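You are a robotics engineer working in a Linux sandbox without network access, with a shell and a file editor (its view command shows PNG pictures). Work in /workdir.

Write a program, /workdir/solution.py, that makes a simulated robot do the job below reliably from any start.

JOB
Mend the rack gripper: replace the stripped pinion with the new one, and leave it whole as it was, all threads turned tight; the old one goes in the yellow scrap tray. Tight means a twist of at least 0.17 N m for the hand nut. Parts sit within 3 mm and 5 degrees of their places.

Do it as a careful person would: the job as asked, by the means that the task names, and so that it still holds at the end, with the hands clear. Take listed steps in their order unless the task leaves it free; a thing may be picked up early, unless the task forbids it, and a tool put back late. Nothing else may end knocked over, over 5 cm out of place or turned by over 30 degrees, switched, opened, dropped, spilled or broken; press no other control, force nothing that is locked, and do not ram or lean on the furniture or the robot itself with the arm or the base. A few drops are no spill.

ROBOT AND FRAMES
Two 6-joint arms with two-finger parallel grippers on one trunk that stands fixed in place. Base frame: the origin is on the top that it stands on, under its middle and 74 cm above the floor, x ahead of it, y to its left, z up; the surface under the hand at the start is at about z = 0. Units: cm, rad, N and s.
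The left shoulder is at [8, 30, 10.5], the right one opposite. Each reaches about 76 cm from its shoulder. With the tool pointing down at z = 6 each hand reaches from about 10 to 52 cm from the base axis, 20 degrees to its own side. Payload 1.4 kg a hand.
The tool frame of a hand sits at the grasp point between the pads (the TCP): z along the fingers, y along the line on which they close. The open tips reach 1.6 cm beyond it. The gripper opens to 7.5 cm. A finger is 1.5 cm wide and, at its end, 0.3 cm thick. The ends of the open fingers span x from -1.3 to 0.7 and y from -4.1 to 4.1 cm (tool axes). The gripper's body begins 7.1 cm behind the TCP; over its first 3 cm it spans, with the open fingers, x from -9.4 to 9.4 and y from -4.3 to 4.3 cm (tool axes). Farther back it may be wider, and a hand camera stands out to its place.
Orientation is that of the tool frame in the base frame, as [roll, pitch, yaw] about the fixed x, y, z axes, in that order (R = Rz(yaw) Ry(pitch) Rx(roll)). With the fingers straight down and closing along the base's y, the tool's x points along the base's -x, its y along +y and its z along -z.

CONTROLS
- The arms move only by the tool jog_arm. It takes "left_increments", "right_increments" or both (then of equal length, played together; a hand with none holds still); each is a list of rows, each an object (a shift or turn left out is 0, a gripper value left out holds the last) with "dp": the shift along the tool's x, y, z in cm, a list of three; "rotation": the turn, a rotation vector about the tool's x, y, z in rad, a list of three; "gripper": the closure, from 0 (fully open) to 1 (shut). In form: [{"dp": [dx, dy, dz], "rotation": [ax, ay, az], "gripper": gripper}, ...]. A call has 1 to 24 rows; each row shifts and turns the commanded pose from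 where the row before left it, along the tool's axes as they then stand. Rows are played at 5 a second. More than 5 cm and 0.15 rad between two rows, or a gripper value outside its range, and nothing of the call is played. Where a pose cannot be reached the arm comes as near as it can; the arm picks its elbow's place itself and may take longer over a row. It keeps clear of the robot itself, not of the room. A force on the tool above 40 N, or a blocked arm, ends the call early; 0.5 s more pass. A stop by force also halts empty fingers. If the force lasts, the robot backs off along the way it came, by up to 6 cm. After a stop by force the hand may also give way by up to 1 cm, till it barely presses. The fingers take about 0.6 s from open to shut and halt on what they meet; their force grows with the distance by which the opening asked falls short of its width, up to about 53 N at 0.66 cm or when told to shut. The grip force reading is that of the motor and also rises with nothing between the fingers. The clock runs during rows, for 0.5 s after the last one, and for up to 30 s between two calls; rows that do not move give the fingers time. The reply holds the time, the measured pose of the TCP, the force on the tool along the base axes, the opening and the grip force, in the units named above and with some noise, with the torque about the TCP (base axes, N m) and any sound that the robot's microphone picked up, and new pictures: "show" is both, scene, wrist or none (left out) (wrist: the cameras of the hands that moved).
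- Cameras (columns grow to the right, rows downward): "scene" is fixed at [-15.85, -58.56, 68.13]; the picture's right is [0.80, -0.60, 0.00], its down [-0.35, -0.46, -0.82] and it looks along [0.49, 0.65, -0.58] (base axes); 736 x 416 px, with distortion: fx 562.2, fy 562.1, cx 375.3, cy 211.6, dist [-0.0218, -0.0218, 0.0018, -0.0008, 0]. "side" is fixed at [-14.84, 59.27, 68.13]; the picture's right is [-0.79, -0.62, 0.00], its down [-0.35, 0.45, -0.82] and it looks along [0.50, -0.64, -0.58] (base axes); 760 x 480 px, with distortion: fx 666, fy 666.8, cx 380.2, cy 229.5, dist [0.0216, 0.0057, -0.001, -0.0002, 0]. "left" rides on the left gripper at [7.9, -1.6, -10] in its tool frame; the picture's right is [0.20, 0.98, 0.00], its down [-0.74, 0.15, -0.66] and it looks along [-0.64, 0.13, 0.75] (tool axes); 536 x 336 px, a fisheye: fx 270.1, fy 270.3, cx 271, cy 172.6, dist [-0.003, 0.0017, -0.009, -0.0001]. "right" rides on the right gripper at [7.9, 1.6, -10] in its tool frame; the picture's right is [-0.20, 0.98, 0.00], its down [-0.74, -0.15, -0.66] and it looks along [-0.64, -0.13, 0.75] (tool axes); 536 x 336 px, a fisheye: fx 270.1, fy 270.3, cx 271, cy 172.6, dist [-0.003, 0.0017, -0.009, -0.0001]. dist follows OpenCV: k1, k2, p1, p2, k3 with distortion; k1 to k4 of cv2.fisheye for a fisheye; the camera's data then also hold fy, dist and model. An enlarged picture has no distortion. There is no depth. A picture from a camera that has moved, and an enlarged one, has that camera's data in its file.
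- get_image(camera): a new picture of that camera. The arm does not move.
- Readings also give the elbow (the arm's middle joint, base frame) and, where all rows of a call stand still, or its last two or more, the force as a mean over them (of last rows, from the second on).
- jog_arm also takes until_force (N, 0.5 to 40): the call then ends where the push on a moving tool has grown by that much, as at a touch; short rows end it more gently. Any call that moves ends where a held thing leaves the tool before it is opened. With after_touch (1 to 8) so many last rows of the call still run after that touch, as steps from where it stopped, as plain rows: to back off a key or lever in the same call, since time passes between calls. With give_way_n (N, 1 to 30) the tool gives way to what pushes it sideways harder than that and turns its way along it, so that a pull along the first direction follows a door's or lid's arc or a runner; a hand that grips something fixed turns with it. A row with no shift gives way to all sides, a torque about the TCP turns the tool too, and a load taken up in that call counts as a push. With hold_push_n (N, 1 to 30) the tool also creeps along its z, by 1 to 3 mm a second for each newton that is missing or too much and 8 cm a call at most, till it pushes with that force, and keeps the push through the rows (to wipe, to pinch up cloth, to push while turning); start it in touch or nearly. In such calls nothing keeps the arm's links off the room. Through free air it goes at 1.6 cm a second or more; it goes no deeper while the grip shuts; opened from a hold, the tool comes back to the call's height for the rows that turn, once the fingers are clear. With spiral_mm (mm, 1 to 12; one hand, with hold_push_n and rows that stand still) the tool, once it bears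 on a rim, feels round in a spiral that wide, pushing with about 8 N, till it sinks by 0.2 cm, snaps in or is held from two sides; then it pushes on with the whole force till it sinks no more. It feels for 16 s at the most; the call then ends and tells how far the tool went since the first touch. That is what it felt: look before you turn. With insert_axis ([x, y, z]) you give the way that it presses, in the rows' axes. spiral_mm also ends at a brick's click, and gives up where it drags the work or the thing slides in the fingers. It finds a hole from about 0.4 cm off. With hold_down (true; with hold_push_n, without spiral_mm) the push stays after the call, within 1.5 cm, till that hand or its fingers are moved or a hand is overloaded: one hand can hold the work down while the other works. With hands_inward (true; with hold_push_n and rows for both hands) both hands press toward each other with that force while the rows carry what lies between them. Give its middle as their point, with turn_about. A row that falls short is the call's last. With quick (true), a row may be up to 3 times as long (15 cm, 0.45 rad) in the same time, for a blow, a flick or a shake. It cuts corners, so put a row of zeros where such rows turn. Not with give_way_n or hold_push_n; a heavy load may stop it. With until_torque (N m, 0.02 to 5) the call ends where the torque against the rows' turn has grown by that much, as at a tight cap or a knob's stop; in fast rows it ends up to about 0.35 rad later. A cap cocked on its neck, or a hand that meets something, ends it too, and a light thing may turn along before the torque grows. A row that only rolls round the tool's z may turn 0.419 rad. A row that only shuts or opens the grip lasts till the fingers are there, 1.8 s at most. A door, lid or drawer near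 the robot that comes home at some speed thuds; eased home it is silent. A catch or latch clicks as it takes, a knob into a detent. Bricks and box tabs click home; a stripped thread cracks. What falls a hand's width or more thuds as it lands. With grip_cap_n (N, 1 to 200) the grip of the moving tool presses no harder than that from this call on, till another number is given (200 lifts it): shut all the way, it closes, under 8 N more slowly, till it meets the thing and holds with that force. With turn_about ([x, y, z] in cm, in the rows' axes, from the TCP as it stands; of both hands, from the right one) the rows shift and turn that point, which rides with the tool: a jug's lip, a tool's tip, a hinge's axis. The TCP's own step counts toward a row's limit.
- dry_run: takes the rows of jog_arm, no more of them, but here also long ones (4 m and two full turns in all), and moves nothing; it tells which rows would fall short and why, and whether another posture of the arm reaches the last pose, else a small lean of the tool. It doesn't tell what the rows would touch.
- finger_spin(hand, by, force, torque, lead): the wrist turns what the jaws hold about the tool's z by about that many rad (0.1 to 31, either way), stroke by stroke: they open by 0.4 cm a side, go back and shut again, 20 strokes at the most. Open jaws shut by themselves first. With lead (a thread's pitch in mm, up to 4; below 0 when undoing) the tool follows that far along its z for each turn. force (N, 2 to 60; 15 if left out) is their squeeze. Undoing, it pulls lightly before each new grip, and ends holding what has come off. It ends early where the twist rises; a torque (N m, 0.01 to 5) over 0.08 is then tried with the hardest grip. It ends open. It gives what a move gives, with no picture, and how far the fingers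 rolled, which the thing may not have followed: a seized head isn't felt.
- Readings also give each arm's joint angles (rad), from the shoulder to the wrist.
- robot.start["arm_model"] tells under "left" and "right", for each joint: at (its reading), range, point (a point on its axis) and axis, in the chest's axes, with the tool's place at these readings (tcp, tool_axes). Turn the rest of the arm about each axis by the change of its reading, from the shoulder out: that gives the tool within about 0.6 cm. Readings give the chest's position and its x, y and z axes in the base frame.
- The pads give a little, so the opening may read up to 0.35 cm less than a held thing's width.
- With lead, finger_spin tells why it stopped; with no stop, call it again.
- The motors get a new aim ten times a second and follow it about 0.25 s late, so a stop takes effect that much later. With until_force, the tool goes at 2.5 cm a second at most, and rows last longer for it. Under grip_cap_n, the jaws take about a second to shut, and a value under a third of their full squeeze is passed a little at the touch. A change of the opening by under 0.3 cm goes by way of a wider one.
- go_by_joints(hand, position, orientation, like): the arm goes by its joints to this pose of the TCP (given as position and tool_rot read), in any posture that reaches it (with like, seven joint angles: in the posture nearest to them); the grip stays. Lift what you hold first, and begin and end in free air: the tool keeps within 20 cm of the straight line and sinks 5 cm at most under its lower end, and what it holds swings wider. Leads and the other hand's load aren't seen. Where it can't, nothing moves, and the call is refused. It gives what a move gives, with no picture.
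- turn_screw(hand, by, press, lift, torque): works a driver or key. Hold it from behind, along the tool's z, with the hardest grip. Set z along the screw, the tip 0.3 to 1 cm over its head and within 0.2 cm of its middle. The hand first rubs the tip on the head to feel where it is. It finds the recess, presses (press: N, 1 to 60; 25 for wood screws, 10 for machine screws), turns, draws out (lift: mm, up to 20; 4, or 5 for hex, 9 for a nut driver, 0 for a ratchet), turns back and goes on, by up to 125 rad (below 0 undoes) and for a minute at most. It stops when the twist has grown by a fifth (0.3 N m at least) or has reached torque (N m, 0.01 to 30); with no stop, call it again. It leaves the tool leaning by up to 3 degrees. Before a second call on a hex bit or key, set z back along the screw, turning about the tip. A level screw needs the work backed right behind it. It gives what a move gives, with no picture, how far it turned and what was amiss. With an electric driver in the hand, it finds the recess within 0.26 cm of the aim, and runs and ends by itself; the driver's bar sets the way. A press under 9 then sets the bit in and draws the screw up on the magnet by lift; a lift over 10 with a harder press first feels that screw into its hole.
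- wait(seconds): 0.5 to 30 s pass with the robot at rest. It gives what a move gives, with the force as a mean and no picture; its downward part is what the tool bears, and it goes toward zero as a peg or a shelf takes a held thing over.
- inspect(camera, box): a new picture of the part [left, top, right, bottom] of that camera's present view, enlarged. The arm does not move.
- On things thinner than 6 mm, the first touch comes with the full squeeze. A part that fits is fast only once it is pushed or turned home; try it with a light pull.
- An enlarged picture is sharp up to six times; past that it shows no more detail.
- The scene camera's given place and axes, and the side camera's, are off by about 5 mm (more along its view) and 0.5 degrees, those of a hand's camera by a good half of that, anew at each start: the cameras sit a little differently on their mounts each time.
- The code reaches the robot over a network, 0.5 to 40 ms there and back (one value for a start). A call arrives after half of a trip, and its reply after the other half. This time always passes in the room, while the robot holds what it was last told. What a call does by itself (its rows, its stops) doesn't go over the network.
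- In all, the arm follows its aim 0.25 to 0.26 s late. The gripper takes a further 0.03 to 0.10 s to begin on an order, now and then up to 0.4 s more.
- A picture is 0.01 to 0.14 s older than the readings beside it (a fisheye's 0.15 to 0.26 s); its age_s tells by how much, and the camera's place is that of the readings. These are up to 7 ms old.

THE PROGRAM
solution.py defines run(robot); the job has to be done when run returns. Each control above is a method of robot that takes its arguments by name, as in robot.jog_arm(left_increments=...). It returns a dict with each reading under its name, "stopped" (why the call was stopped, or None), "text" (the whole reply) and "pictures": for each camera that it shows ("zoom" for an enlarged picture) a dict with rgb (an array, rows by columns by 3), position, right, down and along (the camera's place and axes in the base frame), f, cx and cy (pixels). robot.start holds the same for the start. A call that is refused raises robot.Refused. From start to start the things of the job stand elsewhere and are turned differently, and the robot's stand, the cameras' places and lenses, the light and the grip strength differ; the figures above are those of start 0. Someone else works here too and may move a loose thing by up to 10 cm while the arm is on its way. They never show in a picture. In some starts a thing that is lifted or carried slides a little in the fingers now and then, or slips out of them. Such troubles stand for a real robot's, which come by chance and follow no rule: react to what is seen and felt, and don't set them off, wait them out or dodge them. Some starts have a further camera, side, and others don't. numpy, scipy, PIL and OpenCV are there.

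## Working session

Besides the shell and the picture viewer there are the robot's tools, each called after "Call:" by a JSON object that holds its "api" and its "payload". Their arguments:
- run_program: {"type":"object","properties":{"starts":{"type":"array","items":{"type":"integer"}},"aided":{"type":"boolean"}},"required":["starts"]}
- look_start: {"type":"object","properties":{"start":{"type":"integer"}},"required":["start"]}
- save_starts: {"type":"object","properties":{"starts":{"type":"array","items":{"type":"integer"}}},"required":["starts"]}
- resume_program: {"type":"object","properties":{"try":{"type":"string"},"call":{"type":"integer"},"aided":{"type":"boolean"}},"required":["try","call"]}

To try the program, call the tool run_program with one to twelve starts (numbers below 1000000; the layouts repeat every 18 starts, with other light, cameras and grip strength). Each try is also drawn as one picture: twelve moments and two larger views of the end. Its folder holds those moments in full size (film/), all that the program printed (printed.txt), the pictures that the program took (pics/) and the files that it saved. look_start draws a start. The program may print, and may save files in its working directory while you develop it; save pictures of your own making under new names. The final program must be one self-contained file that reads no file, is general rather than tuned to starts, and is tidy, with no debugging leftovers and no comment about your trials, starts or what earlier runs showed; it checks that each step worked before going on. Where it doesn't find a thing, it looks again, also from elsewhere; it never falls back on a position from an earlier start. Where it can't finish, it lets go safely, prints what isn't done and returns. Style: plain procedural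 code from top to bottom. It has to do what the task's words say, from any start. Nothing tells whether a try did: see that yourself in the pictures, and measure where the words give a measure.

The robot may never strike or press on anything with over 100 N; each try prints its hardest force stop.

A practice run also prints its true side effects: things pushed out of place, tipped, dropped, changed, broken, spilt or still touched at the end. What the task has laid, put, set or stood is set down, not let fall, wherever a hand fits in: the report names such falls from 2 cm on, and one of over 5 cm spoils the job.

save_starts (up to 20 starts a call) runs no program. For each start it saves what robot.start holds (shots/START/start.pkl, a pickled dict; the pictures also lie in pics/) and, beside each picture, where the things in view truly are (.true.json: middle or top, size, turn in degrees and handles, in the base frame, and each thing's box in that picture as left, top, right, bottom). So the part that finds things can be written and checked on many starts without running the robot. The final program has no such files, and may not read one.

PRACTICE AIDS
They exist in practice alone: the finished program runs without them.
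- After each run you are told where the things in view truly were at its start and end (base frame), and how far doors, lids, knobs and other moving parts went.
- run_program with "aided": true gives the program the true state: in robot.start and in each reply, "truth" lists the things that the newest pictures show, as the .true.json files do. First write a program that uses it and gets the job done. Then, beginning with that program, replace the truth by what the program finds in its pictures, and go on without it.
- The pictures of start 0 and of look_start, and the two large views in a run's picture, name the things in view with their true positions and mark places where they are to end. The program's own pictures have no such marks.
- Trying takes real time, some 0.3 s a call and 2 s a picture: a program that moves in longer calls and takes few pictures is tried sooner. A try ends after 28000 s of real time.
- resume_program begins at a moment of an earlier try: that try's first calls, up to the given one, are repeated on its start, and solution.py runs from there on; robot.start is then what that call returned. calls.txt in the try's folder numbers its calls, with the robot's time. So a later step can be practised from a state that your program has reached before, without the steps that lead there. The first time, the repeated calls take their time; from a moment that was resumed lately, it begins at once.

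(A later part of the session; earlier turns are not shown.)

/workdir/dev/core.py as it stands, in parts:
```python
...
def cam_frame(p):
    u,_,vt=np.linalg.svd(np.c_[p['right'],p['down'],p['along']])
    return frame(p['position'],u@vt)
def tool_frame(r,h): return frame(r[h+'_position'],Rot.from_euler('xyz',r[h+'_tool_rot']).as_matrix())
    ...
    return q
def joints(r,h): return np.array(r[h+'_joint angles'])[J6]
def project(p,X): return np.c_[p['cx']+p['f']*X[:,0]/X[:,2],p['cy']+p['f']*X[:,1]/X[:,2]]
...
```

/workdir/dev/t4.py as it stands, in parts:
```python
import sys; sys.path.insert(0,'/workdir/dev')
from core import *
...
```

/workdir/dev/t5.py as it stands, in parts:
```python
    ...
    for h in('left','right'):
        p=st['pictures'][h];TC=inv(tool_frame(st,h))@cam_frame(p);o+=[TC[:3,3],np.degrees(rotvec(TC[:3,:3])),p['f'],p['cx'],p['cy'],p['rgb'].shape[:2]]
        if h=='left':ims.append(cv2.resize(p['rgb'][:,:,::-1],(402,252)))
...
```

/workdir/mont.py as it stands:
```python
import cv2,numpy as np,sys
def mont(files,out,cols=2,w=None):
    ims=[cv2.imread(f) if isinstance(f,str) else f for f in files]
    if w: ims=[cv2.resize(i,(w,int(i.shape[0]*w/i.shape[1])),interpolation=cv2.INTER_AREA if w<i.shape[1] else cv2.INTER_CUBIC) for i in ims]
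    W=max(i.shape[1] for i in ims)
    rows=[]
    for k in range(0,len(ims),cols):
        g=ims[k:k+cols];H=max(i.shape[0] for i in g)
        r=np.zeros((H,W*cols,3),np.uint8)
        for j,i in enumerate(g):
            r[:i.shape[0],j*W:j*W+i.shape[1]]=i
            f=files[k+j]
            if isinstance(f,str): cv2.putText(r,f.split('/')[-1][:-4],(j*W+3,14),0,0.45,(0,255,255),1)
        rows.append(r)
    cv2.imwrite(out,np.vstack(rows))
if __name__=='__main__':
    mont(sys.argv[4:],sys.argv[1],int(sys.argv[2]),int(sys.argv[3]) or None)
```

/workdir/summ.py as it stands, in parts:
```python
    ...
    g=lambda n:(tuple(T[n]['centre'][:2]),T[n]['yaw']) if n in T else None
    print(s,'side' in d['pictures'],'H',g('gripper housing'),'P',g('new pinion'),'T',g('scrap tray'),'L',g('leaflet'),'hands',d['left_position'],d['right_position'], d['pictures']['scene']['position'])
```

```bash
cd /workdir; cat > dev/p1_geometry.py <<'E'
# ---------------------------------------------------------------- geometry

def frame(position=(0, 0, 0), rotation=None):
    T = np.eye(4)
    T[:3, 3] = position
    if rotation is not None:
        T[:3, :3] = rotation
    return T


def turn(vector):
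    return Rotation.from_rotvec(vector).as_matrix()


def turn_vector(R):
    return Rotation.from_matrix(R).as_rotvec()


def upright(position, yaw=0.0):
    return frame(position, turn([0, 0, yaw]))


def downward(position, yaw):
    """A tool pose with the fingers straight down; at yaw 0 the hand's camera is on the -x side."""
    return frame(position, turn([0, 0, yaw]) @ np.diag([-1.0, 1, -1]))


def raised(T, height):
    return frame([0, 0, height]) @ T


def inverse(T):
    return frame(-T[:3, :3].T @ T[:3, 3], T[:3, :3].T)


def carry(T, points):
    return np.asarray(points, float) @ T[:3, :3].T + T[:3, 3]


def difference(A, B):
    """The shift and turn that take B to A, along the axes that both are given in."""
    return np.r_[A[:3, 3] - B[:3, 3], turn_vector(A[:3, :3] @ B[:3, :3].T)]


def displaced(T, change):
    return frame(T[:3, 3] + change[:3], turn(change[3:]) @ T[:3, :3])


def nearest_rotation(M):
    u, _, vt = np.linalg.svd(M)
    return u @ vt


def heading(T):
    return np.arctan2(-T[0, 1], T[1, 1])


def lean(T):
    return np.arccos(np.clip(T[2, 2], -1, 1))


def wrap(angle, period=2 * np.pi):
    return (angle + period / 2) % period - period / 2


def length(v):
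    return np.linalg.norm(v, axis=-1)


def segment(a, b, spacing=0.3):
    """Samples of a straight edge; each row holds a point and the edge's direction."""
    a, b = np.array(a, float), np.array(b, float)
    count = max(1, round(length(b - a) / spacing))
    share = (np.arange(count) + 0.5) / count
    return np.c_[a + share[:, None] * (b - a), np.tile((b - a) / length(b - a), (count, 1))]


def rectangle(x, y, z, spacing=0.3):
    corners = [(-x, -y, z), (x, -y, z), (x, y, z), (-x, y, z)]
    return np.vstack([segment(corners[i - 1], corners[i], spacing) for i in range(4)])


def circle(x, y, z, radius, count=24):
    a = np.arange(count) * 2 * np.pi / count
    return np.c_[x + radius * np.cos(a), y + radius * np.sin(a), np.full(count, z), -np.sin(a), np.cos(a), 0 * a]


def block(xs, ys, zs):
    return np.array([(x, y, z) for x in xs for y in ys for z in zs], float)


def drum(x, y, zs, radius):
    return np.vstack([circle(x, y, z, radius, 16)[:, :3] for z in zs])


def placed(T, shape):
    """A shape is a pair: samples of its edges, and the corner points of convex solids that fill it."""
    edges, solids = shape
    return np.c_[carry(T, edges[:, :3]), edges[:, 3:] @ T[:3, :3].T], [carry(T, s) for s in solids]


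def joined(shapes):
    return np.vstack([edges for edges, _ in shapes]), [s for _, solids in shapes for s in solids]


def hidden(points, eye, solids):
    rays = eye - points
    rays /= length(rays)[:, None]
    blocked = np.zeros(len(points), bool)
    for solid in solids:
        faces = ConvexHull(solid).equations
        slope = rays @ faces[:, :3].T
        slope[np.abs(slope) < 1e-9] = 1e-9
        cross = -(points @ faces[:, :3].T + faces[:, 3] + 0.03) / slope
        enter = np.where(slope < 0, cross, -np.inf).max(1)
        leave = np.where(slope > 0, cross, np.inf).min(1)
        blocked |= (enter < leave) & (leave > 0)
    return blocked


E
cat > dev/p0_head.py <<'E'
"""Replace the stripped pinion of the rack gripper."""
import cv2
import numpy as np
from scipy.ndimage import gaussian_filter1d
from scipy.spatial import ConvexHull
from scipy.spatial.transform import Rotation

TIP = 1.6
STUD_X = 3.3
DECK = 5.2
JOINTS = [0, 1, 3, 4, 5, 6]


class Trouble(Exception):
    pass


E
cat > dev/p2_shapes.py <<'E'
# ---------------------------------------------------------------- shapes of the things

def body_shape():
    edges = [rectangle(4.39, 7.59, DECK), rectangle(4.39, 7.59, 3.68, 0.5), rectangle(2.33, 7.2, DECK),
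             rectangle(5.52, 8.5, 0.8, 0.5)]
    return np.vstack(edges), [block((-4.39, 4.39), (-7.59, 7.59), (3.68, DECK))]


def rack_shape():
    edges = [segment((x, y, 5.6), (x, y, 9.6), 0.4) for x in (-0.85, 0.85) for y in (5.19, 6.37)]
    edges += [segment((-0.6, 6.37, 9.89), (0.6, 6.37, 9.89))]
    edges += [segment((x, 5.4, 9.89), (x, 6.2, 9.89)) for x in (-0.85, 0.85)]
    solids = [block((-0.85, 0.85), (5.19, 6.37), (4.1, 9.89)), block((-0.75, 0.75), (4.95, 5.3), (7.4, 9.7))]
    return np.vstack(edges), solids


def nut_shape():
    return circle(0, 0, 1.3, 1.19, 36), [drum(0, 0, (0, 1.3), 1.2)]


def cover_shape():
    return rectangle(4.39, 2.8, 0.8), [block((-4.39, 4.39), (-2.8, 2.8), (0, 0.8))]


def finger_shape(opening):
    edges, solids = [], []
    for side in (-1, 1):
        at = np.array([0, side * opening / 2, 0])
        mirror = np.array([1, side, 1])
        for a, b in (((0.66, 0.243, 1.2), (0.666, 0.545, -0.5)), ((0.698, 0.655, -1.3), (0.707, 1.779, -4)),
                     ((-1.6, -0.047, 0), (-3.82, 0.069, -2.5)), ((0.49, 0.08, TIP), (0.49, 0.2, TIP))):
            edges.append(segment(at + mirror * a, at + mirror * b, 0.06 if a[2] == TIP else 0.15))
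        tip = np.r_[block((0.72, -0.7), (-0.1, 0.28), [1.68]), block((0.75, -2.7), (-0.1, 0.72), [-1.2])]
        root = np.r_[tip[4:], block((0.8, -8), (-0.1, 3.2), [-7])]
        solids += [at + mirror * tip, at + mirror * root]
    return np.vstack(edges), solids


E
cat > dev/p3_vision.py <<'E'
# ---------------------------------------------------------------- pictures

def camera_pose(picture):
    return frame(picture["position"], nearest_rotation(np.c_[picture["right"], picture["down"], picture["along"]]))


def project(picture, points):
    """Pixels of points that are given in the camera's own axes."""
    xy = points[:, :2] / np.maximum(points[:, 2:], 1e-3)
    if picture.get("model") == "fisheye":
        r = np.maximum(length(xy), 1e-9)
        angle = np.arctan(r)
        xy = xy * (angle * np.polyval([*picture["dist"][::-1], 1], angle ** 2) / r)[:, None]
    elif "dist" in picture:
        r2 = np.minimum((xy ** 2).sum(1), 1.5)
        xy = xy * np.polyval([*picture["dist"][1::-1], 1], r2)[:, None]
    return xy * [picture["f"], picture.get("fy", picture["f"])] + [picture["cx"], picture["cy"]]


def within(picture, pixels, margin=4):
    size = np.array(picture["rgb"].shape[1::-1])
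    return ((pixels >= margin) & (pixels <= size - 1 - margin)).all(-1)


def enlarge(robot, camera, points):
    """An enlarged picture that takes in the points, which are given in the camera's own axes."""
    whole = robot.start["pictures"][camera]
    size = np.array(whole["rgb"].shape[1::-1])
    pixels = project(whole, points)
    low = np.clip(pixels.min(0), 0, size - 24)
    high = np.clip(pixels.max(0), low + 24, size)
    picture = robot.inspect(camera=camera, box=[int(v) for v in (*low, *high)])["pictures"]["zoom"]
    return dict(picture, tones=255 * np.sqrt(picture["rgb"].astype(np.float32) / 255))


def edge_pixels(picture, T, edges):
    points = carry(T, edges[:, :3])
    pixels = project(picture, points)
    along = project(picture, points + 0.01 * edges[:, 3:] @ T[:3, :3].T) - pixels
    return pixels, np.c_[along[:, 1], -along[:, 0]] / np.maximum(length(along), 1e-9)[:, None]


def visible_edges(picture, T, shape, screens):
    """The edge samples that are in the picture and not behind the shape itself or a screen (camera's axes)."""
    edges, solids = shape
    back = inverse(T)
    seen = ~hidden(edges[:, :3], back[:3, 3], solids + [carry(back, s) for s in screens])
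    return edges[seen & within(picture, project(picture, carry(T, edges[:, :3])))]


def nearest_edges(picture, pixels, normals, reach):
    """How far along its normal each pixel is from a colour edge, and how strong that edge is."""
    steps = np.arange(-reach - 2, reach + 2.01, 0.5)
    profile = 0
    for aside in (-1.2, 0, 1.2):
        spots = (pixels + aside * normals[:, ::-1] * [-1, 1])[:, None] + steps[:, None] * normals[:, None]
        profile = profile + cv2.remap(picture["tones"], spots.astype(np.float32), None, cv2.INTER_LINEAR,
                                      borderMode=cv2.BORDER_REPLICATE) / 3
    slope = 2 * length(gaussian_filter1d(profile, 1.5, axis=1, order=1))
    peak = np.zeros(slope.shape, bool)
    peak[:, 4:-4] = (slope[:, 4:-4] >= slope[:, 3:-5]) & (slope[:, 4:-4] > slope[:, 5:-3])
    merit = peak * np.sqrt(slope) * np.exp(-(steps / reach) ** 2)
    best = np.clip(merit.argmax(1), 1, len(steps) - 2)
    before, top, after = (slope[np.arange(len(best)), best + k] for k in (-1, 0, 1))
    offset = steps[best] + np.clip(0.25 * (before - after) / np.minimum(before - 2 * top + after, -1e-9), -0.5, 0.5)
    return offset, top * peak.any(1)


def slide_to_match(picture, T, shape, screens, span):
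    """T moved across the view, by up to span cm, to where the shape's edges best lie on the picture's."""
    pixels, normals = edge_pixels(picture, T, visible_edges(picture, T, shape, screens))
    if len(pixels) < 8:
        return T
    smooth = cv2.GaussianBlur(picture["tones"], (0, 0), 1.5)
    slope = cv2.Sobel(smooth, -1, 1, 0) / 8 + 1j * cv2.Sobel(smooth, -1, 0, 1) / 8
    field = (slope ** 2).sum(2) / ((np.abs(slope) ** 2).sum(2) + 6)
    field = cv2.GaussianBlur(np.dstack([field.real, field.imag]).astype(np.float32), (0, 0), 1.5)
    depth = carry(T, shape[0][:, :3].mean(0))[2]
    reach = int(min(span * picture["f"] / depth, 250)) + 1
    field = np.pad(field, ((reach, reach), (reach, reach), (0, 0)))
    score = 0
    for (u, v), normal in zip(np.round(pixels).astype(int), (normals @ [1, 1j]) ** 2):
        score = score + field[v:v + 2 * reach + 1, u:u + 2 * reach + 1] @ np.float32([normal.real, normal.imag])
    v, u = np.unravel_index(score.argmax(), score.shape)
    return frame(np.array([u - reach, v - reach, 0]) * depth / picture["f"]) @ T


def fit_shape(picture, T, shape, screens, freedom, reaches=(8, 6, 4, 3, 2.5)):
    """Pull a shape's pose T (camera's axes) onto the picture's edges.

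    freedom tells how far it may be off along and about its own axes. Returns the pose and the share of its
    visible edges that the picture bears out.
    """
    guess, firmness = T, 0.5 / np.square(freedom)
    for reach in reaches:
        edges = visible_edges(picture, T, shape, screens)
        if len(edges) < 8:
            return T, 0.0
        pixels, normals = edge_pixels(picture, T, edges)
        offset, strength = nearest_edges(picture, pixels, normals, reach)
        found = pixels + offset[:, None] * normals

        def misses(pose):
            return ((project(picture, carry(pose, edges[:, :3])) - found) * normals).sum(1)

        for _ in range(3):
            miss = misses(T)
            J = np.array([misses(T @ displaced(np.eye(4), step)) - miss for step in 1e-4 * np.eye(6)]).T / 1e-4
            weight = np.clip((strength - 1.5) / 6, 0, 1) / (1 + (4 * miss / reach) ** 2)
            strayed = difference(inverse(guess) @ T, np.eye(4))
            step = np.linalg.solve(J.T @ (J * weight[:, None]) + np.diag(firmness),
                                   -J.T @ (weight * miss) - firmness * strayed)
            T = T @ displaced(np.eye(4), step)
    return T, float(np.mean((np.abs(misses(T)) < 0.4 * reaches[-1]) & (strength > 2.5)))


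E
cat > dev/p4_arms.py <<'E'
# ---------------------------------------------------------------- arms

def tool_reading(reply, hand):
    return frame(reply[hand + "_position"], Rotation.from_euler("xyz", reply[hand + "_tool_rot"]).as_matrix())


def new_arm(start, hand):
    """An arm's model and state. Poses are true ones, except for "read" and "aim", which are in the motors' terms."""
    model = start["arm_model"][hand]
    chest = frame(start["chest position"], nearest_rotation(np.array(start["chest axes"]).T))
    axes = np.array(model["axis"])[JOINTS] @ chest[:3, :3].T
    arm = {"hand": hand, "rest": np.array(model["at"])[JOINTS], "range": np.array(model["range"])[JOINTS],
           "axes": axes / length(axes)[:, None], "pivots": carry(chest, np.array(model["point"])[JOINTS]),
           "tool": chest @ frame(model["tcp"], nearest_rotation(np.array(model["tool_axes"]).T)),
           "slip": np.zeros(6), "mount": inverse(tool_reading(start, hand)) @ camera_pose(start["pictures"][hand])}
    note_reply(arm, start)
    arm["aim"] = arm["read"]
    return arm


def note_reply(arm, reply):
    hand = arm["hand"]
    arm["read"] = tool_reading(reply, hand)
    arm["joints"] = np.array(reply[hand + "_joint angles"])[JOINTS]
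    arm["opening"] = reply[hand + "_opening"]
    return reply


def forward(arm, joints):
    """The tool's pose at these joint angles, and its Jacobian."""
    T, axes, pivots = np.eye(4), [], []
    for axis, pivot, R in zip(arm["axes"], arm["pivots"], turn(arm["axes"] * (joints - arm["rest"])[:, None])):
        axes.append(T[:3, :3] @ axis)
        pivots.append(carry(T, pivot))
        T = T @ frame(pivot - R @ pivot, R)
    T = T @ arm["tool"]
    return T, np.c_[np.cross(axes, T[:3, 3] - pivots), axes].T


def solve_joints(arm, T):
    """Joint angles, elbow up, that put the tool at T; None if it is out of reach."""
    wrist = carry(T, carry(inverse(arm["tool"]), arm["pivots"][5])) - arm["pivots"][0]
    bearing = np.arctan2(wrist[1], wrist[0])
    joints = np.array([bearing * np.sign(arm["axes"][0, 2]), 0.3, 1.6, 1.2, np.pi / 2,
                       wrap(heading(T) - bearing) * np.sign(arm["axes"][5, 2])])
    for _ in range(20):
        pose, J = forward(arm, joints)
        miss = difference(T, pose)
        if np.abs(miss).max() < 1e-4:
            return joints
        step = np.linalg.lstsq(J, miss, rcond=None)[0]
        joints = joints + step * min(1, 0.5 / np.abs(step).max())
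    return None


def true_pose(arm):
    return forward(arm, solve_joints(arm, arm["read"]) + arm["slip"])[0]


def joints_for(arm, T, margin=0.015):
    """The motors' angles that truly put the tool at T; None if they cannot."""
    joints = solve_joints(arm, T)
    if joints is None:
        return None
    joints = joints - arm["slip"]
    return joints if np.all((joints > arm["range"][:, 0] + margin) & (joints < arm["range"][:, 1] - margin)) else None


def needed_joints(arm, T):
    joints = joints_for(arm, T, -0.02)
    if joints is None:
        raise Trouble(f"the {arm['hand']} hand cannot reach {np.round(T[:3, 3], 1)}")
    return joints


def play(robot, arm, poses, closure=None, **options):
    """Lead the arm's aim through the poses, one row for each."""
    for first in range(0, len(poses), 24):
        rows = []
        for pose in poses[first:first + 24]:
            step = inverse(arm["aim"]) @ pose
            rows.append({"dp": step[:3, 3].tolist(), "rotation": turn_vector(step[:3, :3]).tolist()})
            if closure is not None:
                rows[-1]["gripper"] = closure
            arm["aim"] = pose
        reply = note_reply(arm, robot.jog_arm(**{arm["hand"] + "_increments": rows}, **options))
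        if reply["stopped"]:
            arm["aim"] = arm["read"]
            break
    return reply


def straight(A, B, step):
    change = difference(B, A)
    count = int(max(length(change[:3]) / step, length(change[3:]) / 0.13)) + 1
    return [displaced(A, change * (k + 1) / count) for k in range(count)]


def glide(robot, arm, T, step=1.5, **options):
    """Move straight to the true pose T."""
    return play(robot, arm, straight(arm["aim"], forward(arm, needed_joints(arm, T))[0], step), **options)


def arrive(robot, arm, T, **options):
    """Come down onto the true pose T, every joint from the same side each time, so that friction acts alike."""
    joints = needed_joints(arm, T)
    fall = np.linalg.solve(forward(arm, joints)[1], [0, 0, 1, 0, 0, 0])
    sway = np.array([0.016, 0, 0, 0, -0.03, 0.03])
    way = [np.minimum(joints + height * fall + share * sway, arm["range"][:, 1] - 0.012)
           for height, share in ((1.1, 1), (1.1, 1), (0.85, 0.6), (0.55, 0.25), (0.25, 0), (0, 0), (0, 0), (0, 0))]
    poses = [forward(arm, q)[0] for q in way]
    reply = play(robot, arm, straight(arm["aim"], poses[0], 1.2) + poses[1:], **options)
    arm["aim"] = arm["read"]
    return reply


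def shift_up(robot, arm, height, step=0.3, **options):
    return play(robot, arm, straight(arm["aim"], raised(arm["aim"], height), step) + [raised(arm["aim"], height)],
                **options)


def set_opening(robot, arm, opening, **options):
    return play(robot, arm, [arm["aim"]] * 4, closure=1 - opening / 7.5, **options)


E
cat > dev/build.sh <<'E'
#!/bin/bash
cd /workdir/dev; cat p[0-9]_*.py > sol.py; python3 -c "import sol"
E
chmod +x dev/build.sh; dev/build.sh
cat > dev/dbg.py <<'E'
import sys,pickle,os; sys.path.insert(0,'/workdir/dev')
import sol
from sol import *
np.set_printoptions(precision=2,suppress=True,linewidth=200)
def show(d): return np.r_[d[:3],np.degrees(d[3:6])]
def overlay(pic,T,shape,screens=(),im=None,k=2,col=None):
    if im is None: im=cv2.resize(pic['rgb'][:,:,::-1],None,fx=k,fy=k,interpolation=cv2.INTER_CUBIC)
    e=visible_edges(pic,T,shape,list(screens))
    if len(e):
        px,n=edge_pixels(pic,T,e);off,s=nearest_edges(pic,px,n,3)
        for u,o,g in zip(px,off,s):cv2.circle(im,(int(u[0]*k+k/2),int(u[1]*k+k/2)),1,col or((0,255,0) if abs(o)<1.2 and g>2.5 else (255,0,255)),-1)
    return im
def truth(r,names=('hand nut','gear cover','stripped pinion','new pinion','finger rack')):
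    return '; '.join(f"{t['name']} {t['centre']} y{t['yaw']} t{t['tilt']}" for t in r.get('truth',[]) if t['name'] in names)
def brief(r):
    return ' | '.join(l for l in r['text'].split('\n') if not any(k in l for k in('chest','elbow','joint angles'))and not l.startswith(OTHER[0]))
OTHER=['right']
E
cat > solution.py <<'E'
import sys; sys.path.insert(0,'/workdir/dev')
from dbg import *
def calibrate(robot,arm):
    shape=finger_shape(7.5);T=inverse(arm['mount'])
    pic=enlarge(robot,arm['hand'],carry(T,block((0.7,),(-4.6,4.6),(2.5,-2))))
    T=slide_to_match(pic,T,(shape[0],[]),[],0.9)
    T,q=fit_shape(pic,T,(shape[0],[]),[],[.4,.4,.4,.006,.006,.006],(14,10,8,5,3,2.5))
    print('mount',q,show(difference(inverse(T),arm['mount'])));arm['mount']=inverse(T)
    cv2.imwrite('cal.png',overlay(pic,T,(shape[0],[])))
def look(robot,arm,H,shape,span=0):
    cam=true_pose(arm)@arm['mount'];T=inverse(cam)@H
    pic=enlarge(robot,arm['hand'],carry(T,block((-4.5,4.5),(-7,7),(4,8))))
    screens=placed(inverse(arm['mount']),finger_shape(arm['opening']))[1]
    if span:T=slide_to_match(pic,T,shape,screens,span)
    T,q=fit_shape(pic,T,shape,screens,[1,1,1,.06,.06,.06],(14,12,10,8,6,4,3,2.5) if span else (8,6,4,3,2.5))
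    tool=H@inverse(T)@inverse(arm['mount']);print('look',q,show(difference(tool,true_pose(arm))))
    arm['slip']=solve_joints(arm,tool)-solve_joints(arm,arm['read'])
    return pic
def run(robot):
    T={t['name']:t for t in robot.start['truth']}
    H=upright(T['gripper housing']['centre'][:2]+[0])
    arm=new_arm(robot.start,'left')
    fixed=[body_shape(),rack_shape(),placed(upright([0,0,0],np.pi),rack_shape()),placed(upright([0,0,DECK]),cover_shape())]
    shape=joined(fixed+[placed(upright([s*3.3,0,6]),nut_shape()) for s in(-1,1)])
    glide(robot,arm,downward([22,20,13.5],0));calibrate(robot,arm)
    arrive(robot,arm,downward(H[:3,3]+[-3,0,13.5],0));look(robot,arm,H,shape,3)
    set_opening(robot,arm,4)
    G=downward(H[:3,3]+[-3.3,0,9.6],-.7)
    for i in range(4):
        arrive(robot,arm,G);look(robot,arm,H,shape);print('  err',show(difference(true_pose(arm),G)))
    r=shift_up(robot,arm,-1.8);print('  err',show(difference(true_pose(arm),G)));look(robot,arm,H,shape);print('  err',show(difference(true_pose(arm),G)))
    for i in range(3):
        r=note_reply(arm,robot.finger_spin(hand='left',by=-12.6,lead=-1.0,force=25));print(brief(r));print(truth(r,['hand nut']))
        look(robot,arm,H,joined(fixed));print('  err',show(difference(true_pose(arm),G)))
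    pickle.dump(arm,open('arm.pkl','wb'))
E
```

```text
(no output)
```

Call:
{"api": "run_program", "payload": {"starts": [13], "aided": true}}

```text
start 13: the program ran to its end; ended at 231 s after 21 calls; force stops 0; side effects: none; picture: runs/007_start13/film.png
truly, at the start (base frame, cm): finger rack middle [29.7, 6.8, 7.0], turned -90.0 degrees; finger rack middle [28.3, 3.2, 7.0], turned 90.0 degrees; new pinion middle [29.1, 23.7, 1.2], turned -11.0 degrees; gear cover middle [29.0, 5.0, 5.6], turned -90.0 degrees; hand nut middle [25.7, 5.0, 6.6], turned -90.0 degrees; hand nut middle [32.3, 5.0, 6.6], turned -90.0 degrees; stripped pinion middle [29.0, 5.0, 5.3], turned -90.0 degrees; yellow scrap tray top [18.9, -17.3, 0.4], turned -75.0 degrees; scrap tray middle [18.9, -17.3, 1.5], turned -75.0 degrees; gripper housing middle [29.0, 5.0, 3.6], turned -90.0 degrees; parts bin middle [62.0, -47.0, 6.3], turned -94.0 degrees; leaflet middle [62.6, -2.1, 13.3], turned -88.0 degrees; steel parts dish middle [63.0, 55.0, 2.1], turned -90.0 degrees
truly, at the end (base frame, cm): finger rack middle [29.7, 7.4, 7.0], turned -90.0 degrees; finger rack middle [28.2, 2.4, 7.0], turned 90.0 degrees; new pinion middle [29.1, 23.7, 1.2], turned -11.0 degrees; gear cover middle [29.0, 5.0, 5.6], turned -90.0 degrees; hand nut middle [25.7, 5.0, 6.8], turned 147.0 degrees; hand nut middle [32.3, 5.0, 6.6], turned -90.0 degrees; stripped pinion middle [28.9, 5.0, 5.3], turned -61.0 degrees; yellow scrap tray top [18.9, -17.3, 0.4], turned -75.0 degrees; gripper housing middle [29.0, 5.0, 3.6], turned -90.0 degrees; scrap tray middle [18.9, -17.3, 1.5], turned -75.0 degrees; parts bin middle [62.0, -47.0, 6.3], turned -94.0 degrees; leaflet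 middle [62.6, -2.1, 13.3], turned -88.0 degrees
mount 0.9024390243902439 [ 0.12  0.23 -0.26 -0.03 -0.11 -0.08]
look 0.8683035714285714 [-0.19 -0.34 -0.23  0.83 -2.33 -1.42]
look 0.8290816326530612 [ 0.07  0.07 -0.03 -0.07 -0.31  0.06]
  err [ 0.09  0.07 -0.05 -0.17 -0.04  0.01]
look 0.8721227621483376 [ 0.01 -0.03 -0.06  0.01 -0.    0.05]
  err [-0.04 -0.06  0.02  0.11 -0.31  0.17]
look 0.8756476683937824 [ 0.01 -0.01  0.03  0.03  0.03 -0.  ]
  err [ 0.06  0.08 -0.18  0.06  0.2  -0.11]
look 0.8589743589743589 [-0.03  0.01 -0.02 -0.02  0.07 -0.05]
  err [-0.02 -0.03 -0.   -0.02  0.31  0.  ]
  err [ 0.03 -0.07 -1.62 -0.44 -0.01  0.01]
look 0.820855614973262 [0.04 0.05 0.03 0.03 0.08 0.02]
  err [ 0.07 -0.02 -1.59 -0.42  0.07  0.02]
clock: 89.7 | left_position: [25.43, 5.06, 8.05] | left_tool_rot: [3.096, -0.043, -2.252] | left_force: [0.4, -0.2, 0.7] | left_mean force: [-0.46, 0.52, 1.27] | left_moment: [0.04, 0.03, -0.02] | left_opening: 7.5 | left_grasp_force: 0.1 | fingers rolled: -2.723 | strokes: 4
hand nut [25.7, 5.0, 6.6] y58.0 t0; hand nut [32.3, 5.0, 6.6] y-90.0 t0
look 0.7871396895787139 [ 0.   -0.06  0.14 -0.44  0.26  0.11]
  err [-0.4  -0.17 -1.74  1.36  0.87 89.68]
clock: 165.9 | left_position: [25.8, 5.22, 8.27] | left_tool_rot: [3.105, -0.033, -2.281] | left_force: [-0.8, 1.4, 0.3] | left_mean force: [-0.22, 0.21, 0.13] | left_moment: [0.02, 0.05, -0.03] | left_opening: 7.48 | left_grasp_force: 0.0 | fingers rolled: -6.301 | strokes: 4
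hand nut [25.7, 5.0, 6.7] y59.0 t0; hand nut [32.3, 5.0, 6.6] y-90.0 t0
look 0.8149882903981265 [ 0.07  0.06 -0.02  0.01 -0.03  0.15]
  err [ 0.05  0.04 -1.53  0.9   0.11 88.21]
clock: 230.6 | left_position: [25.66, 5.35, 7.97] | left_tool_rot: [3.105, -0.037, -2.288] | left_force: [0.7, -0.3, 1.1] | left_mean force: [0.53, -0.98, 0.91] | left_moment: [0.0, 0.0, -0.05] | left_opening: 7.5 | left_grasp_force: 0.0 | fingers rolled: -1.606 | strokes: 2
hand nut [25.7, 5.0, 6.8] y147.0 t0; hand nut [32.3, 5.0, 6.6] y-90.0 t0
look 0.8145539906103286 [-0.08 -0.07  0.01  0.13 -0.01 -0.22]
  err [-0.17  0.11 -1.82  1.    0.23 87.58]
```

```bash
cd /workdir; cat runs/007_start13/calls.txt; ls runs/007_start13/pics runs/007_start13/film; cd runs/007_start13/pics; python3 /workdir/mont.py /workdir/v/a.png 4 400 $(ls *zoom.png | tail -4)
```

```text
1 3.4 s jog_arm
2 3.4 s inspect
3 8.2 s jog_arm
4 8.2 s inspect
5 9.8 s jog_arm
6 12.9 s jog_arm
7 12.9 s inspect
8 15.3 s jog_arm
9 15.3 s inspect
10 17.7 s jog_arm
11 17.7 s inspect
12 20.1 s jog_arm
13 20.1 s inspect
14 22.2 s jog_arm
15 22.2 s inspect
16 89.7 s finger_spin
17 89.7 s inspect
18 165.9 s finger_spin
19 165.9 s inspect
20 230.6 s finger_spin
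21 230.6 s inspect
runs/007_start13/film:
00_0s.png
01_8s.png
02_8s.png
03_15s.png
04_22s.png
05_22s.png
06_90s.png
07_90s.png
08_166s.png
09_231s.png
10_231s.png
11_231s.png

runs/007_start13/pics:
000_left.json
000_left.png
000_right.json
000_right.png
000_scene.json
000_scene.png
000_side.json
000_side.png
002_zoom.json
002_zoom.png
005_zoom.json
005_zoom.png
008_zoom.json
008_zoom.png
011_zoom.json
011_zoom.png
013_zoom.json
013_zoom.png
015_zoom.json
015_zoom.png
018_zoom.json
018_zoom.png
021_zoom.json
021_zoom.png
024_zoom.json
024_zoom.png
027_zoom.json
027_zoom.png
```

View /workdir/v/a.png

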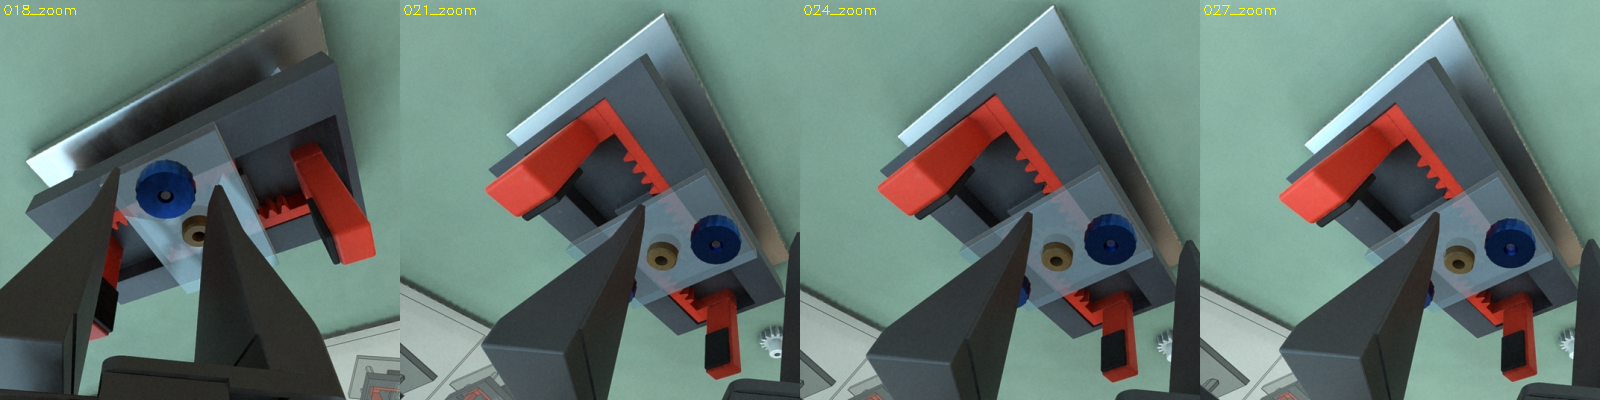

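View /workdir/runs/007_start13/film.png

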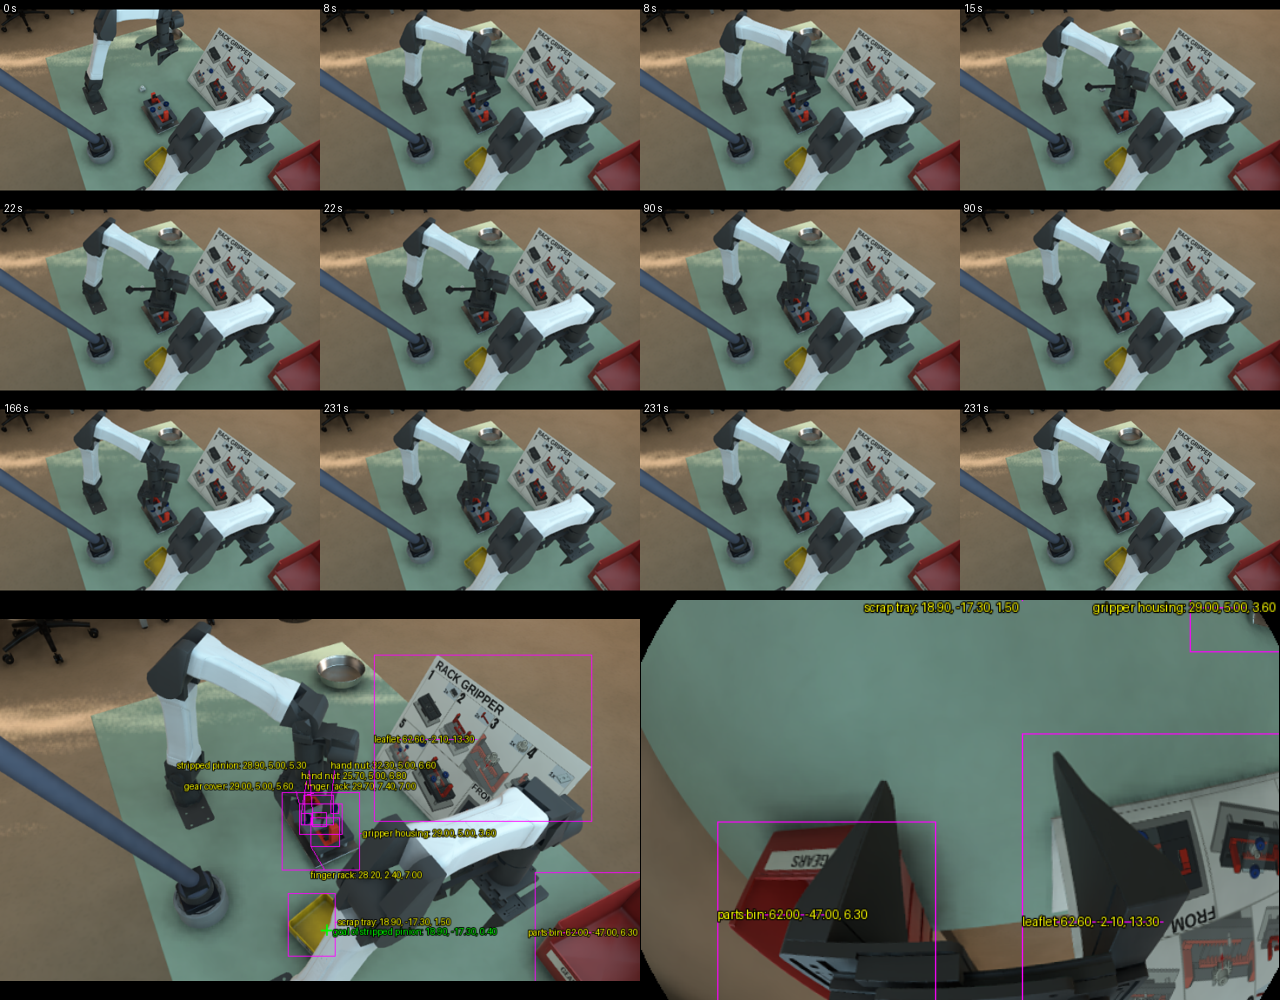

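```bash
cd /workdir; python3 - <<'E'
s=open('dev/p4_arms.py').read()
s=s[:s.index('def play(')]
s=s.replace('''    note_reply(arm, start)
    arm["aim"] = arm["read"]
    return arm
''','''    note_reply(arm, start)
    start_afresh(arm)
    return arm


def start_afresh(arm):
    arm.update(aim=arm["read"], meant=arm["joints"], drag=np.zeros(6), trim=np.zeros(6))
''')
s=s.replace('''    arm["joints"] = np.array(reply[hand + "_joint angles"])[JOINTS]
''','''    arm["joints"] = solve_joints(arm, arm["read"], np.array(reply[hand + "_joint angles"])[JOINTS])
''')
s=s.replace('''def solve_joints(arm, T):
    """Joint angles, elbow up, that put the tool at T; None if it is out of reach."""
    wrist = carry(T, carry(inverse(arm["tool"]), arm["pivots"][5])) - arm["pivots"][0]
    bearing = np.arctan2(wrist[1], wrist[0])
    joints = np.array([bearing * np.sign(arm["axes"][0, 2]), 0.3, 1.6, 1.2, np.pi / 2,
                       wrap(heading(T) - bearing) * np.sign(arm["axes"][5, 2])])
''','''def solve_joints(arm, T, joints=None):
    """Joint angles, elbow up, that put the tool at T; None if it is out of reach."""
    if joints is None:
        wrist = carry(T, carry(inverse(arm["tool"]), arm["pivots"][5])) - arm["pivots"][0]
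        bearing = np.arctan2(wrist[1], wrist[0])
        joints = np.array([bearing * np.sign(arm["axes"][0, 2]), 0.3, 1.6, 1.2, np.pi / 2,
                           wrap(heading(T) - bearing) * np.sign(arm["axes"][5, 2])])
''')
s=s.replace('''forward(arm, solve_joints(arm, arm["read"]) + arm["slip"])[0]
''','''forward(arm, arm["joints"] + arm["slip"])[0]


def meant_pose(arm):
    return forward(arm, arm["meant"] + arm["slip"])[0]
''')
s+='''def play(robot, arm, way, closure=None, **options):
    """Lead the motors through a list of joint angles, one row for each, aiming ahead of each joint's friction."""
    for first in range(0, len(way), 24):
        rows = []
        for joints in way[first:first + 24]:
            arm["drag"] = np.clip(arm["drag"] + (joints - arm["meant"]) / 0.003, -1, 1)
            arm["meant"] = joints
            aimed = joints + arm["drag"] * FRICTION + arm["trim"]
            pose = forward(arm, np.clip(aimed, arm["range"][:, 0] + 0.014, arm["range"][:, 1] - 0.014))[0]
            step = inverse(arm["aim"]) @ pose
            rows.append({"dp": step[:3, 3].tolist(), "rotation": turn_vector(step[:3, :3]).tolist()})
            if closure is not None:
                rows[-1]["gripper"] = closure
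            arm["aim"] = pose
        reply = note_reply(arm, robot.jog_arm(**{arm["hand"] + "_increments": rows}, **options))
        if reply["stopped"]:
            start_afresh(arm)
            break
    return reply


def straight(arm, T, step, turn_step=0.11):
    """Joint angles along the straight way to the true pose T."""
    here = meant_pose(arm)
    change = difference(T, here)
    count = int(max(length(change[:3]) / step, length(change[3:]) / turn_step)) + 1
    return [needed_joints(arm, displaced(here, change * (k + 1) / count)) for k in range(count)]


def glide(robot, arm, T, step=1.5, **options):
    way = straight(arm, T, step)
    return play(robot, arm, way + way[-1:], **options)


def arrive(robot, arm, T):
    """Come down onto the true pose T, every joint from the same side each time, and learn by how much it misses."""
    joints = needed_joints(arm, T)
    fall = np.linalg.solve(forward(arm, joints)[1], [0, 0, 1, 0, 0, 0])
    sway = np.array([0.012, 0, 0, 0, -0.022, 0.022])
    way = [joints + height * fall + share * sway
           for height, share in ((0.7, 1), (0.7, 1), (0.55, 0.6), (0.35, 0.25), (0.15, 0), (0, 0), (0, 0), (0, 0))]
    reply = play(robot, arm, straight(arm, raised(T, 0.7), 1.2)[:-1] + way)
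    arm["trim"] = arm["trim"] + 0.8 * (arm["meant"] - arm["joints"])
    return reply


def shift_up(robot, arm, height, step=0.3, **options):
    return glide(robot, arm, raised(meant_pose(arm), height), step, **options)


def set_opening(robot, arm, opening, **options):
    return play(robot, arm, [arm["meant"]] * 2, closure=1 - opening / 7.5, **options)


'''
open('dev/p4_arms.py','w').write(s)
s=open('dev/p0_head.py').read()
s=s.replace("JOINTS = [0, 1, 3, 4, 5, 6]\n","JOINTS = [0, 1, 3, 4, 5, 6]\nFRICTION = np.array([0.004, 0.01, 0.005, 0.006, 0.007, 0.007])\n")
open('dev/p0_head.py','w').write(s)
s=open('solution.py').read()
s=s[:s.index("    G=downward(H[:3,3]+[-3.3,0,9.6]")].replace("solve_joints(arm,tool)-solve_joints(arm,arm['read'])","solve_joints(arm,tool)-arm['joints']")
s+='''    a,b=-1.9,.4
    G=downward(H[:3,3]+[-3.3,0,9.6],a)
    for i in range(3):
        arrive(robot,arm,G);look(robot,arm,H,shape);print('  err',show(difference(true_pose(arm),G)),arm['trim']*1000)
    set_opening(robot,arm,3.6)
    z=7.85;S=H[:3,3]+[-3.3,0,0]
    def rep(n,r): print(n,r['clock'],r['stopped'],show(difference(true_pose(arm),meant_pose(arm))),r['left_force'],r['left_moment'],r['left_opening'],r['left_grasp_force'],[l for l in r['text'].split('\\n') if 'sound' in l or 'hear' in l],[(t['centre'][1:],t['yaw']) for t in r['truth'] if t['name']=='hand nut' and t['centre'][0]<29],[t['centre'][1] for t in r['truth'] if t['name']=='finger rack'])
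    rep('down',glide(robot,arm,downward(S+[0,0,z],a),.3))
    for k in range(40):
        r=set_opening(robot,arm,0,grip_cap_n=40)
        if k<4:rep('shut',r)
        z+=.1*(b-a)/2/np.pi
        rep('turn%d'%k,glide(robot,arm,downward(S+[0,0,z],b)))
        if k>3 and k%2:
            z0=true_pose(arm)[2,3];r=shift_up(robot,arm,.6);up=true_pose(arm)[2,3]-z0;print('   pull',round(up,2),r['left_force'])
            if up>.42:break
            shift_up(robot,arm,-.6)
        r=set_opening(robot,arm,3.6)
        if k<4:rep('open',r)
        r=glide(robot,arm,downward(S+[0,0,z],a))
        if k<4:rep('back',r)
    rep('up',shift_up(robot,arm,1.5))
    look(robot,arm,H,joined(fixed))
    pickle.dump(arm,open('arm.pkl','wb'))
'''
open('solution.py','w').write(s)
E
dev/build.sh
```

```text
(no output)
```

Call:
{"api": "run_program", "payload": {"starts": [13], "aided": true}}

```text
start 13: the program ran to its end; ended at 232 s after 89 calls; force stops 0; side effects: grp nut0 is still touched; picture: runs/008_start13/film.png
truly, at the start (base frame, cm): finger rack middle [29.7, 6.8, 7.0], turned -90.0 degrees; finger rack middle [28.3, 3.2, 7.0], turned 90.0 degrees; new pinion middle [29.1, 23.7, 1.2], turned -11.0 degrees; gear cover middle [29.0, 5.0, 5.6], turned -90.0 degrees; hand nut middle [25.7, 5.0, 6.6], turned -90.0 degrees; hand nut middle [32.3, 5.0, 6.6], turned -90.0 degrees; stripped pinion middle [29.0, 5.0, 5.3], turned -90.0 degrees; yellow scrap tray top [18.9, -17.3, 0.4], turned -75.0 degrees; scrap tray middle [18.9, -17.3, 1.5], turned -75.0 degrees; gripper housing middle [29.0, 5.0, 3.6], turned -90.0 degrees; parts bin middle [62.0, -47.0, 6.3], turned -94.0 degrees; leaflet middle [62.6, -2.1, 13.3], turned -88.0 degrees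; steel parts dish middle [63.0, 55.0, 2.1], turned -90.0 degrees
truly, at the end (base frame, cm): finger rack middle [29.7, 6.8, 7.0], turned -90.0 degrees; finger rack middle [28.3, 3.2, 7.0], turned 90.0 degrees; new pinion middle [29.1, 23.7, 1.2], turned -11.0 degrees; gear cover middle [29.0, 5.0, 5.6], turned -90.0 degrees; hand nut middle [25.3, 5.6, 9.2], turned -89.0 degrees; hand nut middle [32.3, 5.0, 6.6], turned -90.0 degrees; stripped pinion middle [29.0, 5.0, 5.3], turned -90.0 degrees; yellow scrap tray top [18.9, -17.3, 0.4], turned -75.0 degrees; gripper housing middle [29.0, 5.0, 3.6], turned -90.0 degrees; scrap tray middle [18.9, -17.3, 1.5], turned -75.0 degrees; parts bin middle [62.0, -47.0, 6.3], turned -94.0 degrees; leaflet middle [62.6, -2.1, 13.3], turned -88.0 degrees
4 33.4 [] [([5.0, 6.7], -42.0)] [6.8, 3.2]
turn3 66.6 None [-0.12 -0.06 -0.14  0.08 -0.03 -0.24] [1.0, -2.0, 0.0] [-0.11, -0.02, -0.04] 2.24 33.4 [] [([5.0, 6.8], 90.0)] [6.8, 3.2]
open 67.7 None [-0.01  0.14 -0.05  0.12 -0.44  0.17] [1.9, -1.3, -0.1] [-0.01, 0.04, -0.05] 3.64 0.1 [] [([5.0, 6.8], 90.0)] [6.8, 3.2]
back 72.6 None [ 0.03  0.13  0.02  0.08 -0.44  0.04] [1.4, -2.1, 0.4] [-0.01, 0.01, 0.04] 3.64 0.0 [] [([5.0, 6.8], 90.0)] [6.8, 3.2]
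turn4 79.1 None [-0.15 -0.07 -0.09  0.06  0.03 -0.41] [1.6, -2.6, 1.1] [-0.07, -0.09, -0.04] 2.24 34.7 [] [([5.0, 6.8], -136.0)] [6.8, 3.2]
turn5 91.9 None [-0.22 -0.1  -0.1  -0.13 -0.11 -0.87] [1.7, -2.5, 1.0] [0.09, -0.06, -0.03] 2.24 32.9 [] [([5.0, 6.8], 0.0)] [6.8, 3.2]
   pull 0.01 [-1.6, -1.9, -4.6]
turn6 106.9 None [-0.17 -0.08 -0.1  -0.23 -0.34 -0.63] [2.2, -3.9, 0.8] [0.05, 0.0, -0.03] 2.24 33.4 [] [([5.0, 6.9], 135.0)] [6.8, 3.2]
turn7 119.9 None [-0.24 -0.1  -0.13 -0.1  -0.04 -0.64] [0.5, -2.3, -0.1] [0.02, -0.11, -0.06] 2.24 33.1 [] [([5.0, 6.9], -90.0)] [6.8, 3.2]
   pull 0.03 [-1.4, -0.4, -7.9]
turn8 134.7 None [-0.18 -0.06 -0.12 -0.4  -0.41 -0.17] [0.6, -1.8, 1.1] [0.12, 0.0, -0.05] 2.24 34.3 [] [([5.0, 6.9], 45.0)] [6.8, 3.2]
turn9 146.9 None [-0.17 -0.07 -0.22 -0.39 -0.28 -0.11] [3.5, -4.1, 0.5] [0.23, 0.17, -0.08] 2.24 35.0 [] [([5.0, 7.0], 180.0)] [6.8, 3.2]
   pull 0.04 [-0.3, -1.6, -5.6]
turn10 161.5 None [-0.21 -0.05 -0.2  -0.61 -0.5   0.01] [2.3, -3.4, 1.2] [0.2, 0.06, -0.04] 2.24 35.0 [] [([5.0, 7.0], -45.0)] [6.8, 3.2]
turn11 173.9 None [-0.28 -0.11 -0.18 -0.3  -0.37  0.  ] [0.5, -4.0, 0.7] [0.2, 0.1, -0.05] 2.24 35.0 [] [([5.0, 7.1], 90.0)] [6.8, 3.2]
   pull 0.04 [-1.7, -2.3, -5.9]
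turn12 188.7 None [-0.16 -0.05 -0.26 -0.73 -0.68  0.01] [2.5, -3.4, 0.4] [0.22, 0.09, -0.04] 2.24 33.7 [] [([5.0, 7.1], -135.0)] [6.8, 3.2]
turn13 201.5 None [-0.21 -0.04 -0.19 -0.56 -0.61 -0.28] [0.6, -2.9, 0.8] [0.04, -0.04, -0.07] 2.24 32.8 [] [([5.0, 7.1], 0.0)] [6.8, 3.2]
   pull 0.02 [-2.0, -0.5, -6.7]
turn14 216.0 None [-0.21 -0.05 -0.31 -0.41 -0.54 -0.22] [0.6, -1.8, 1.6] [0.05, -0.07, -0.01] 2.24 36.1 [] [([5.0, 7.2], 134.0)] [6.8, 3.2]
turn15 229.0 None [-0.21 -0.04 -0.35 -0.77 -0.57  0.01] [2.1, -1.4, -0.1] [-0.02, -0.02, -0.03] 2.24 32.2 [] [([5.0, 7.2], -90.0)] [6.8, 3.2]
   pull 0.46 [0.7, -1.1, -2.0]
up 232.0 None [-0.59  0.49 -0.47 -0.04  0.24  0.16] [-0.4, 0.4, -1.5] [-0.04, -0.04, 0.0] 2.24 32.6 [] [([5.6, 9.2], -89.0)] [6.8, 3.2]
look 0.792022792022792 [-0.   -0.03 -0.01  0.21 -0.63  0.  ]
```

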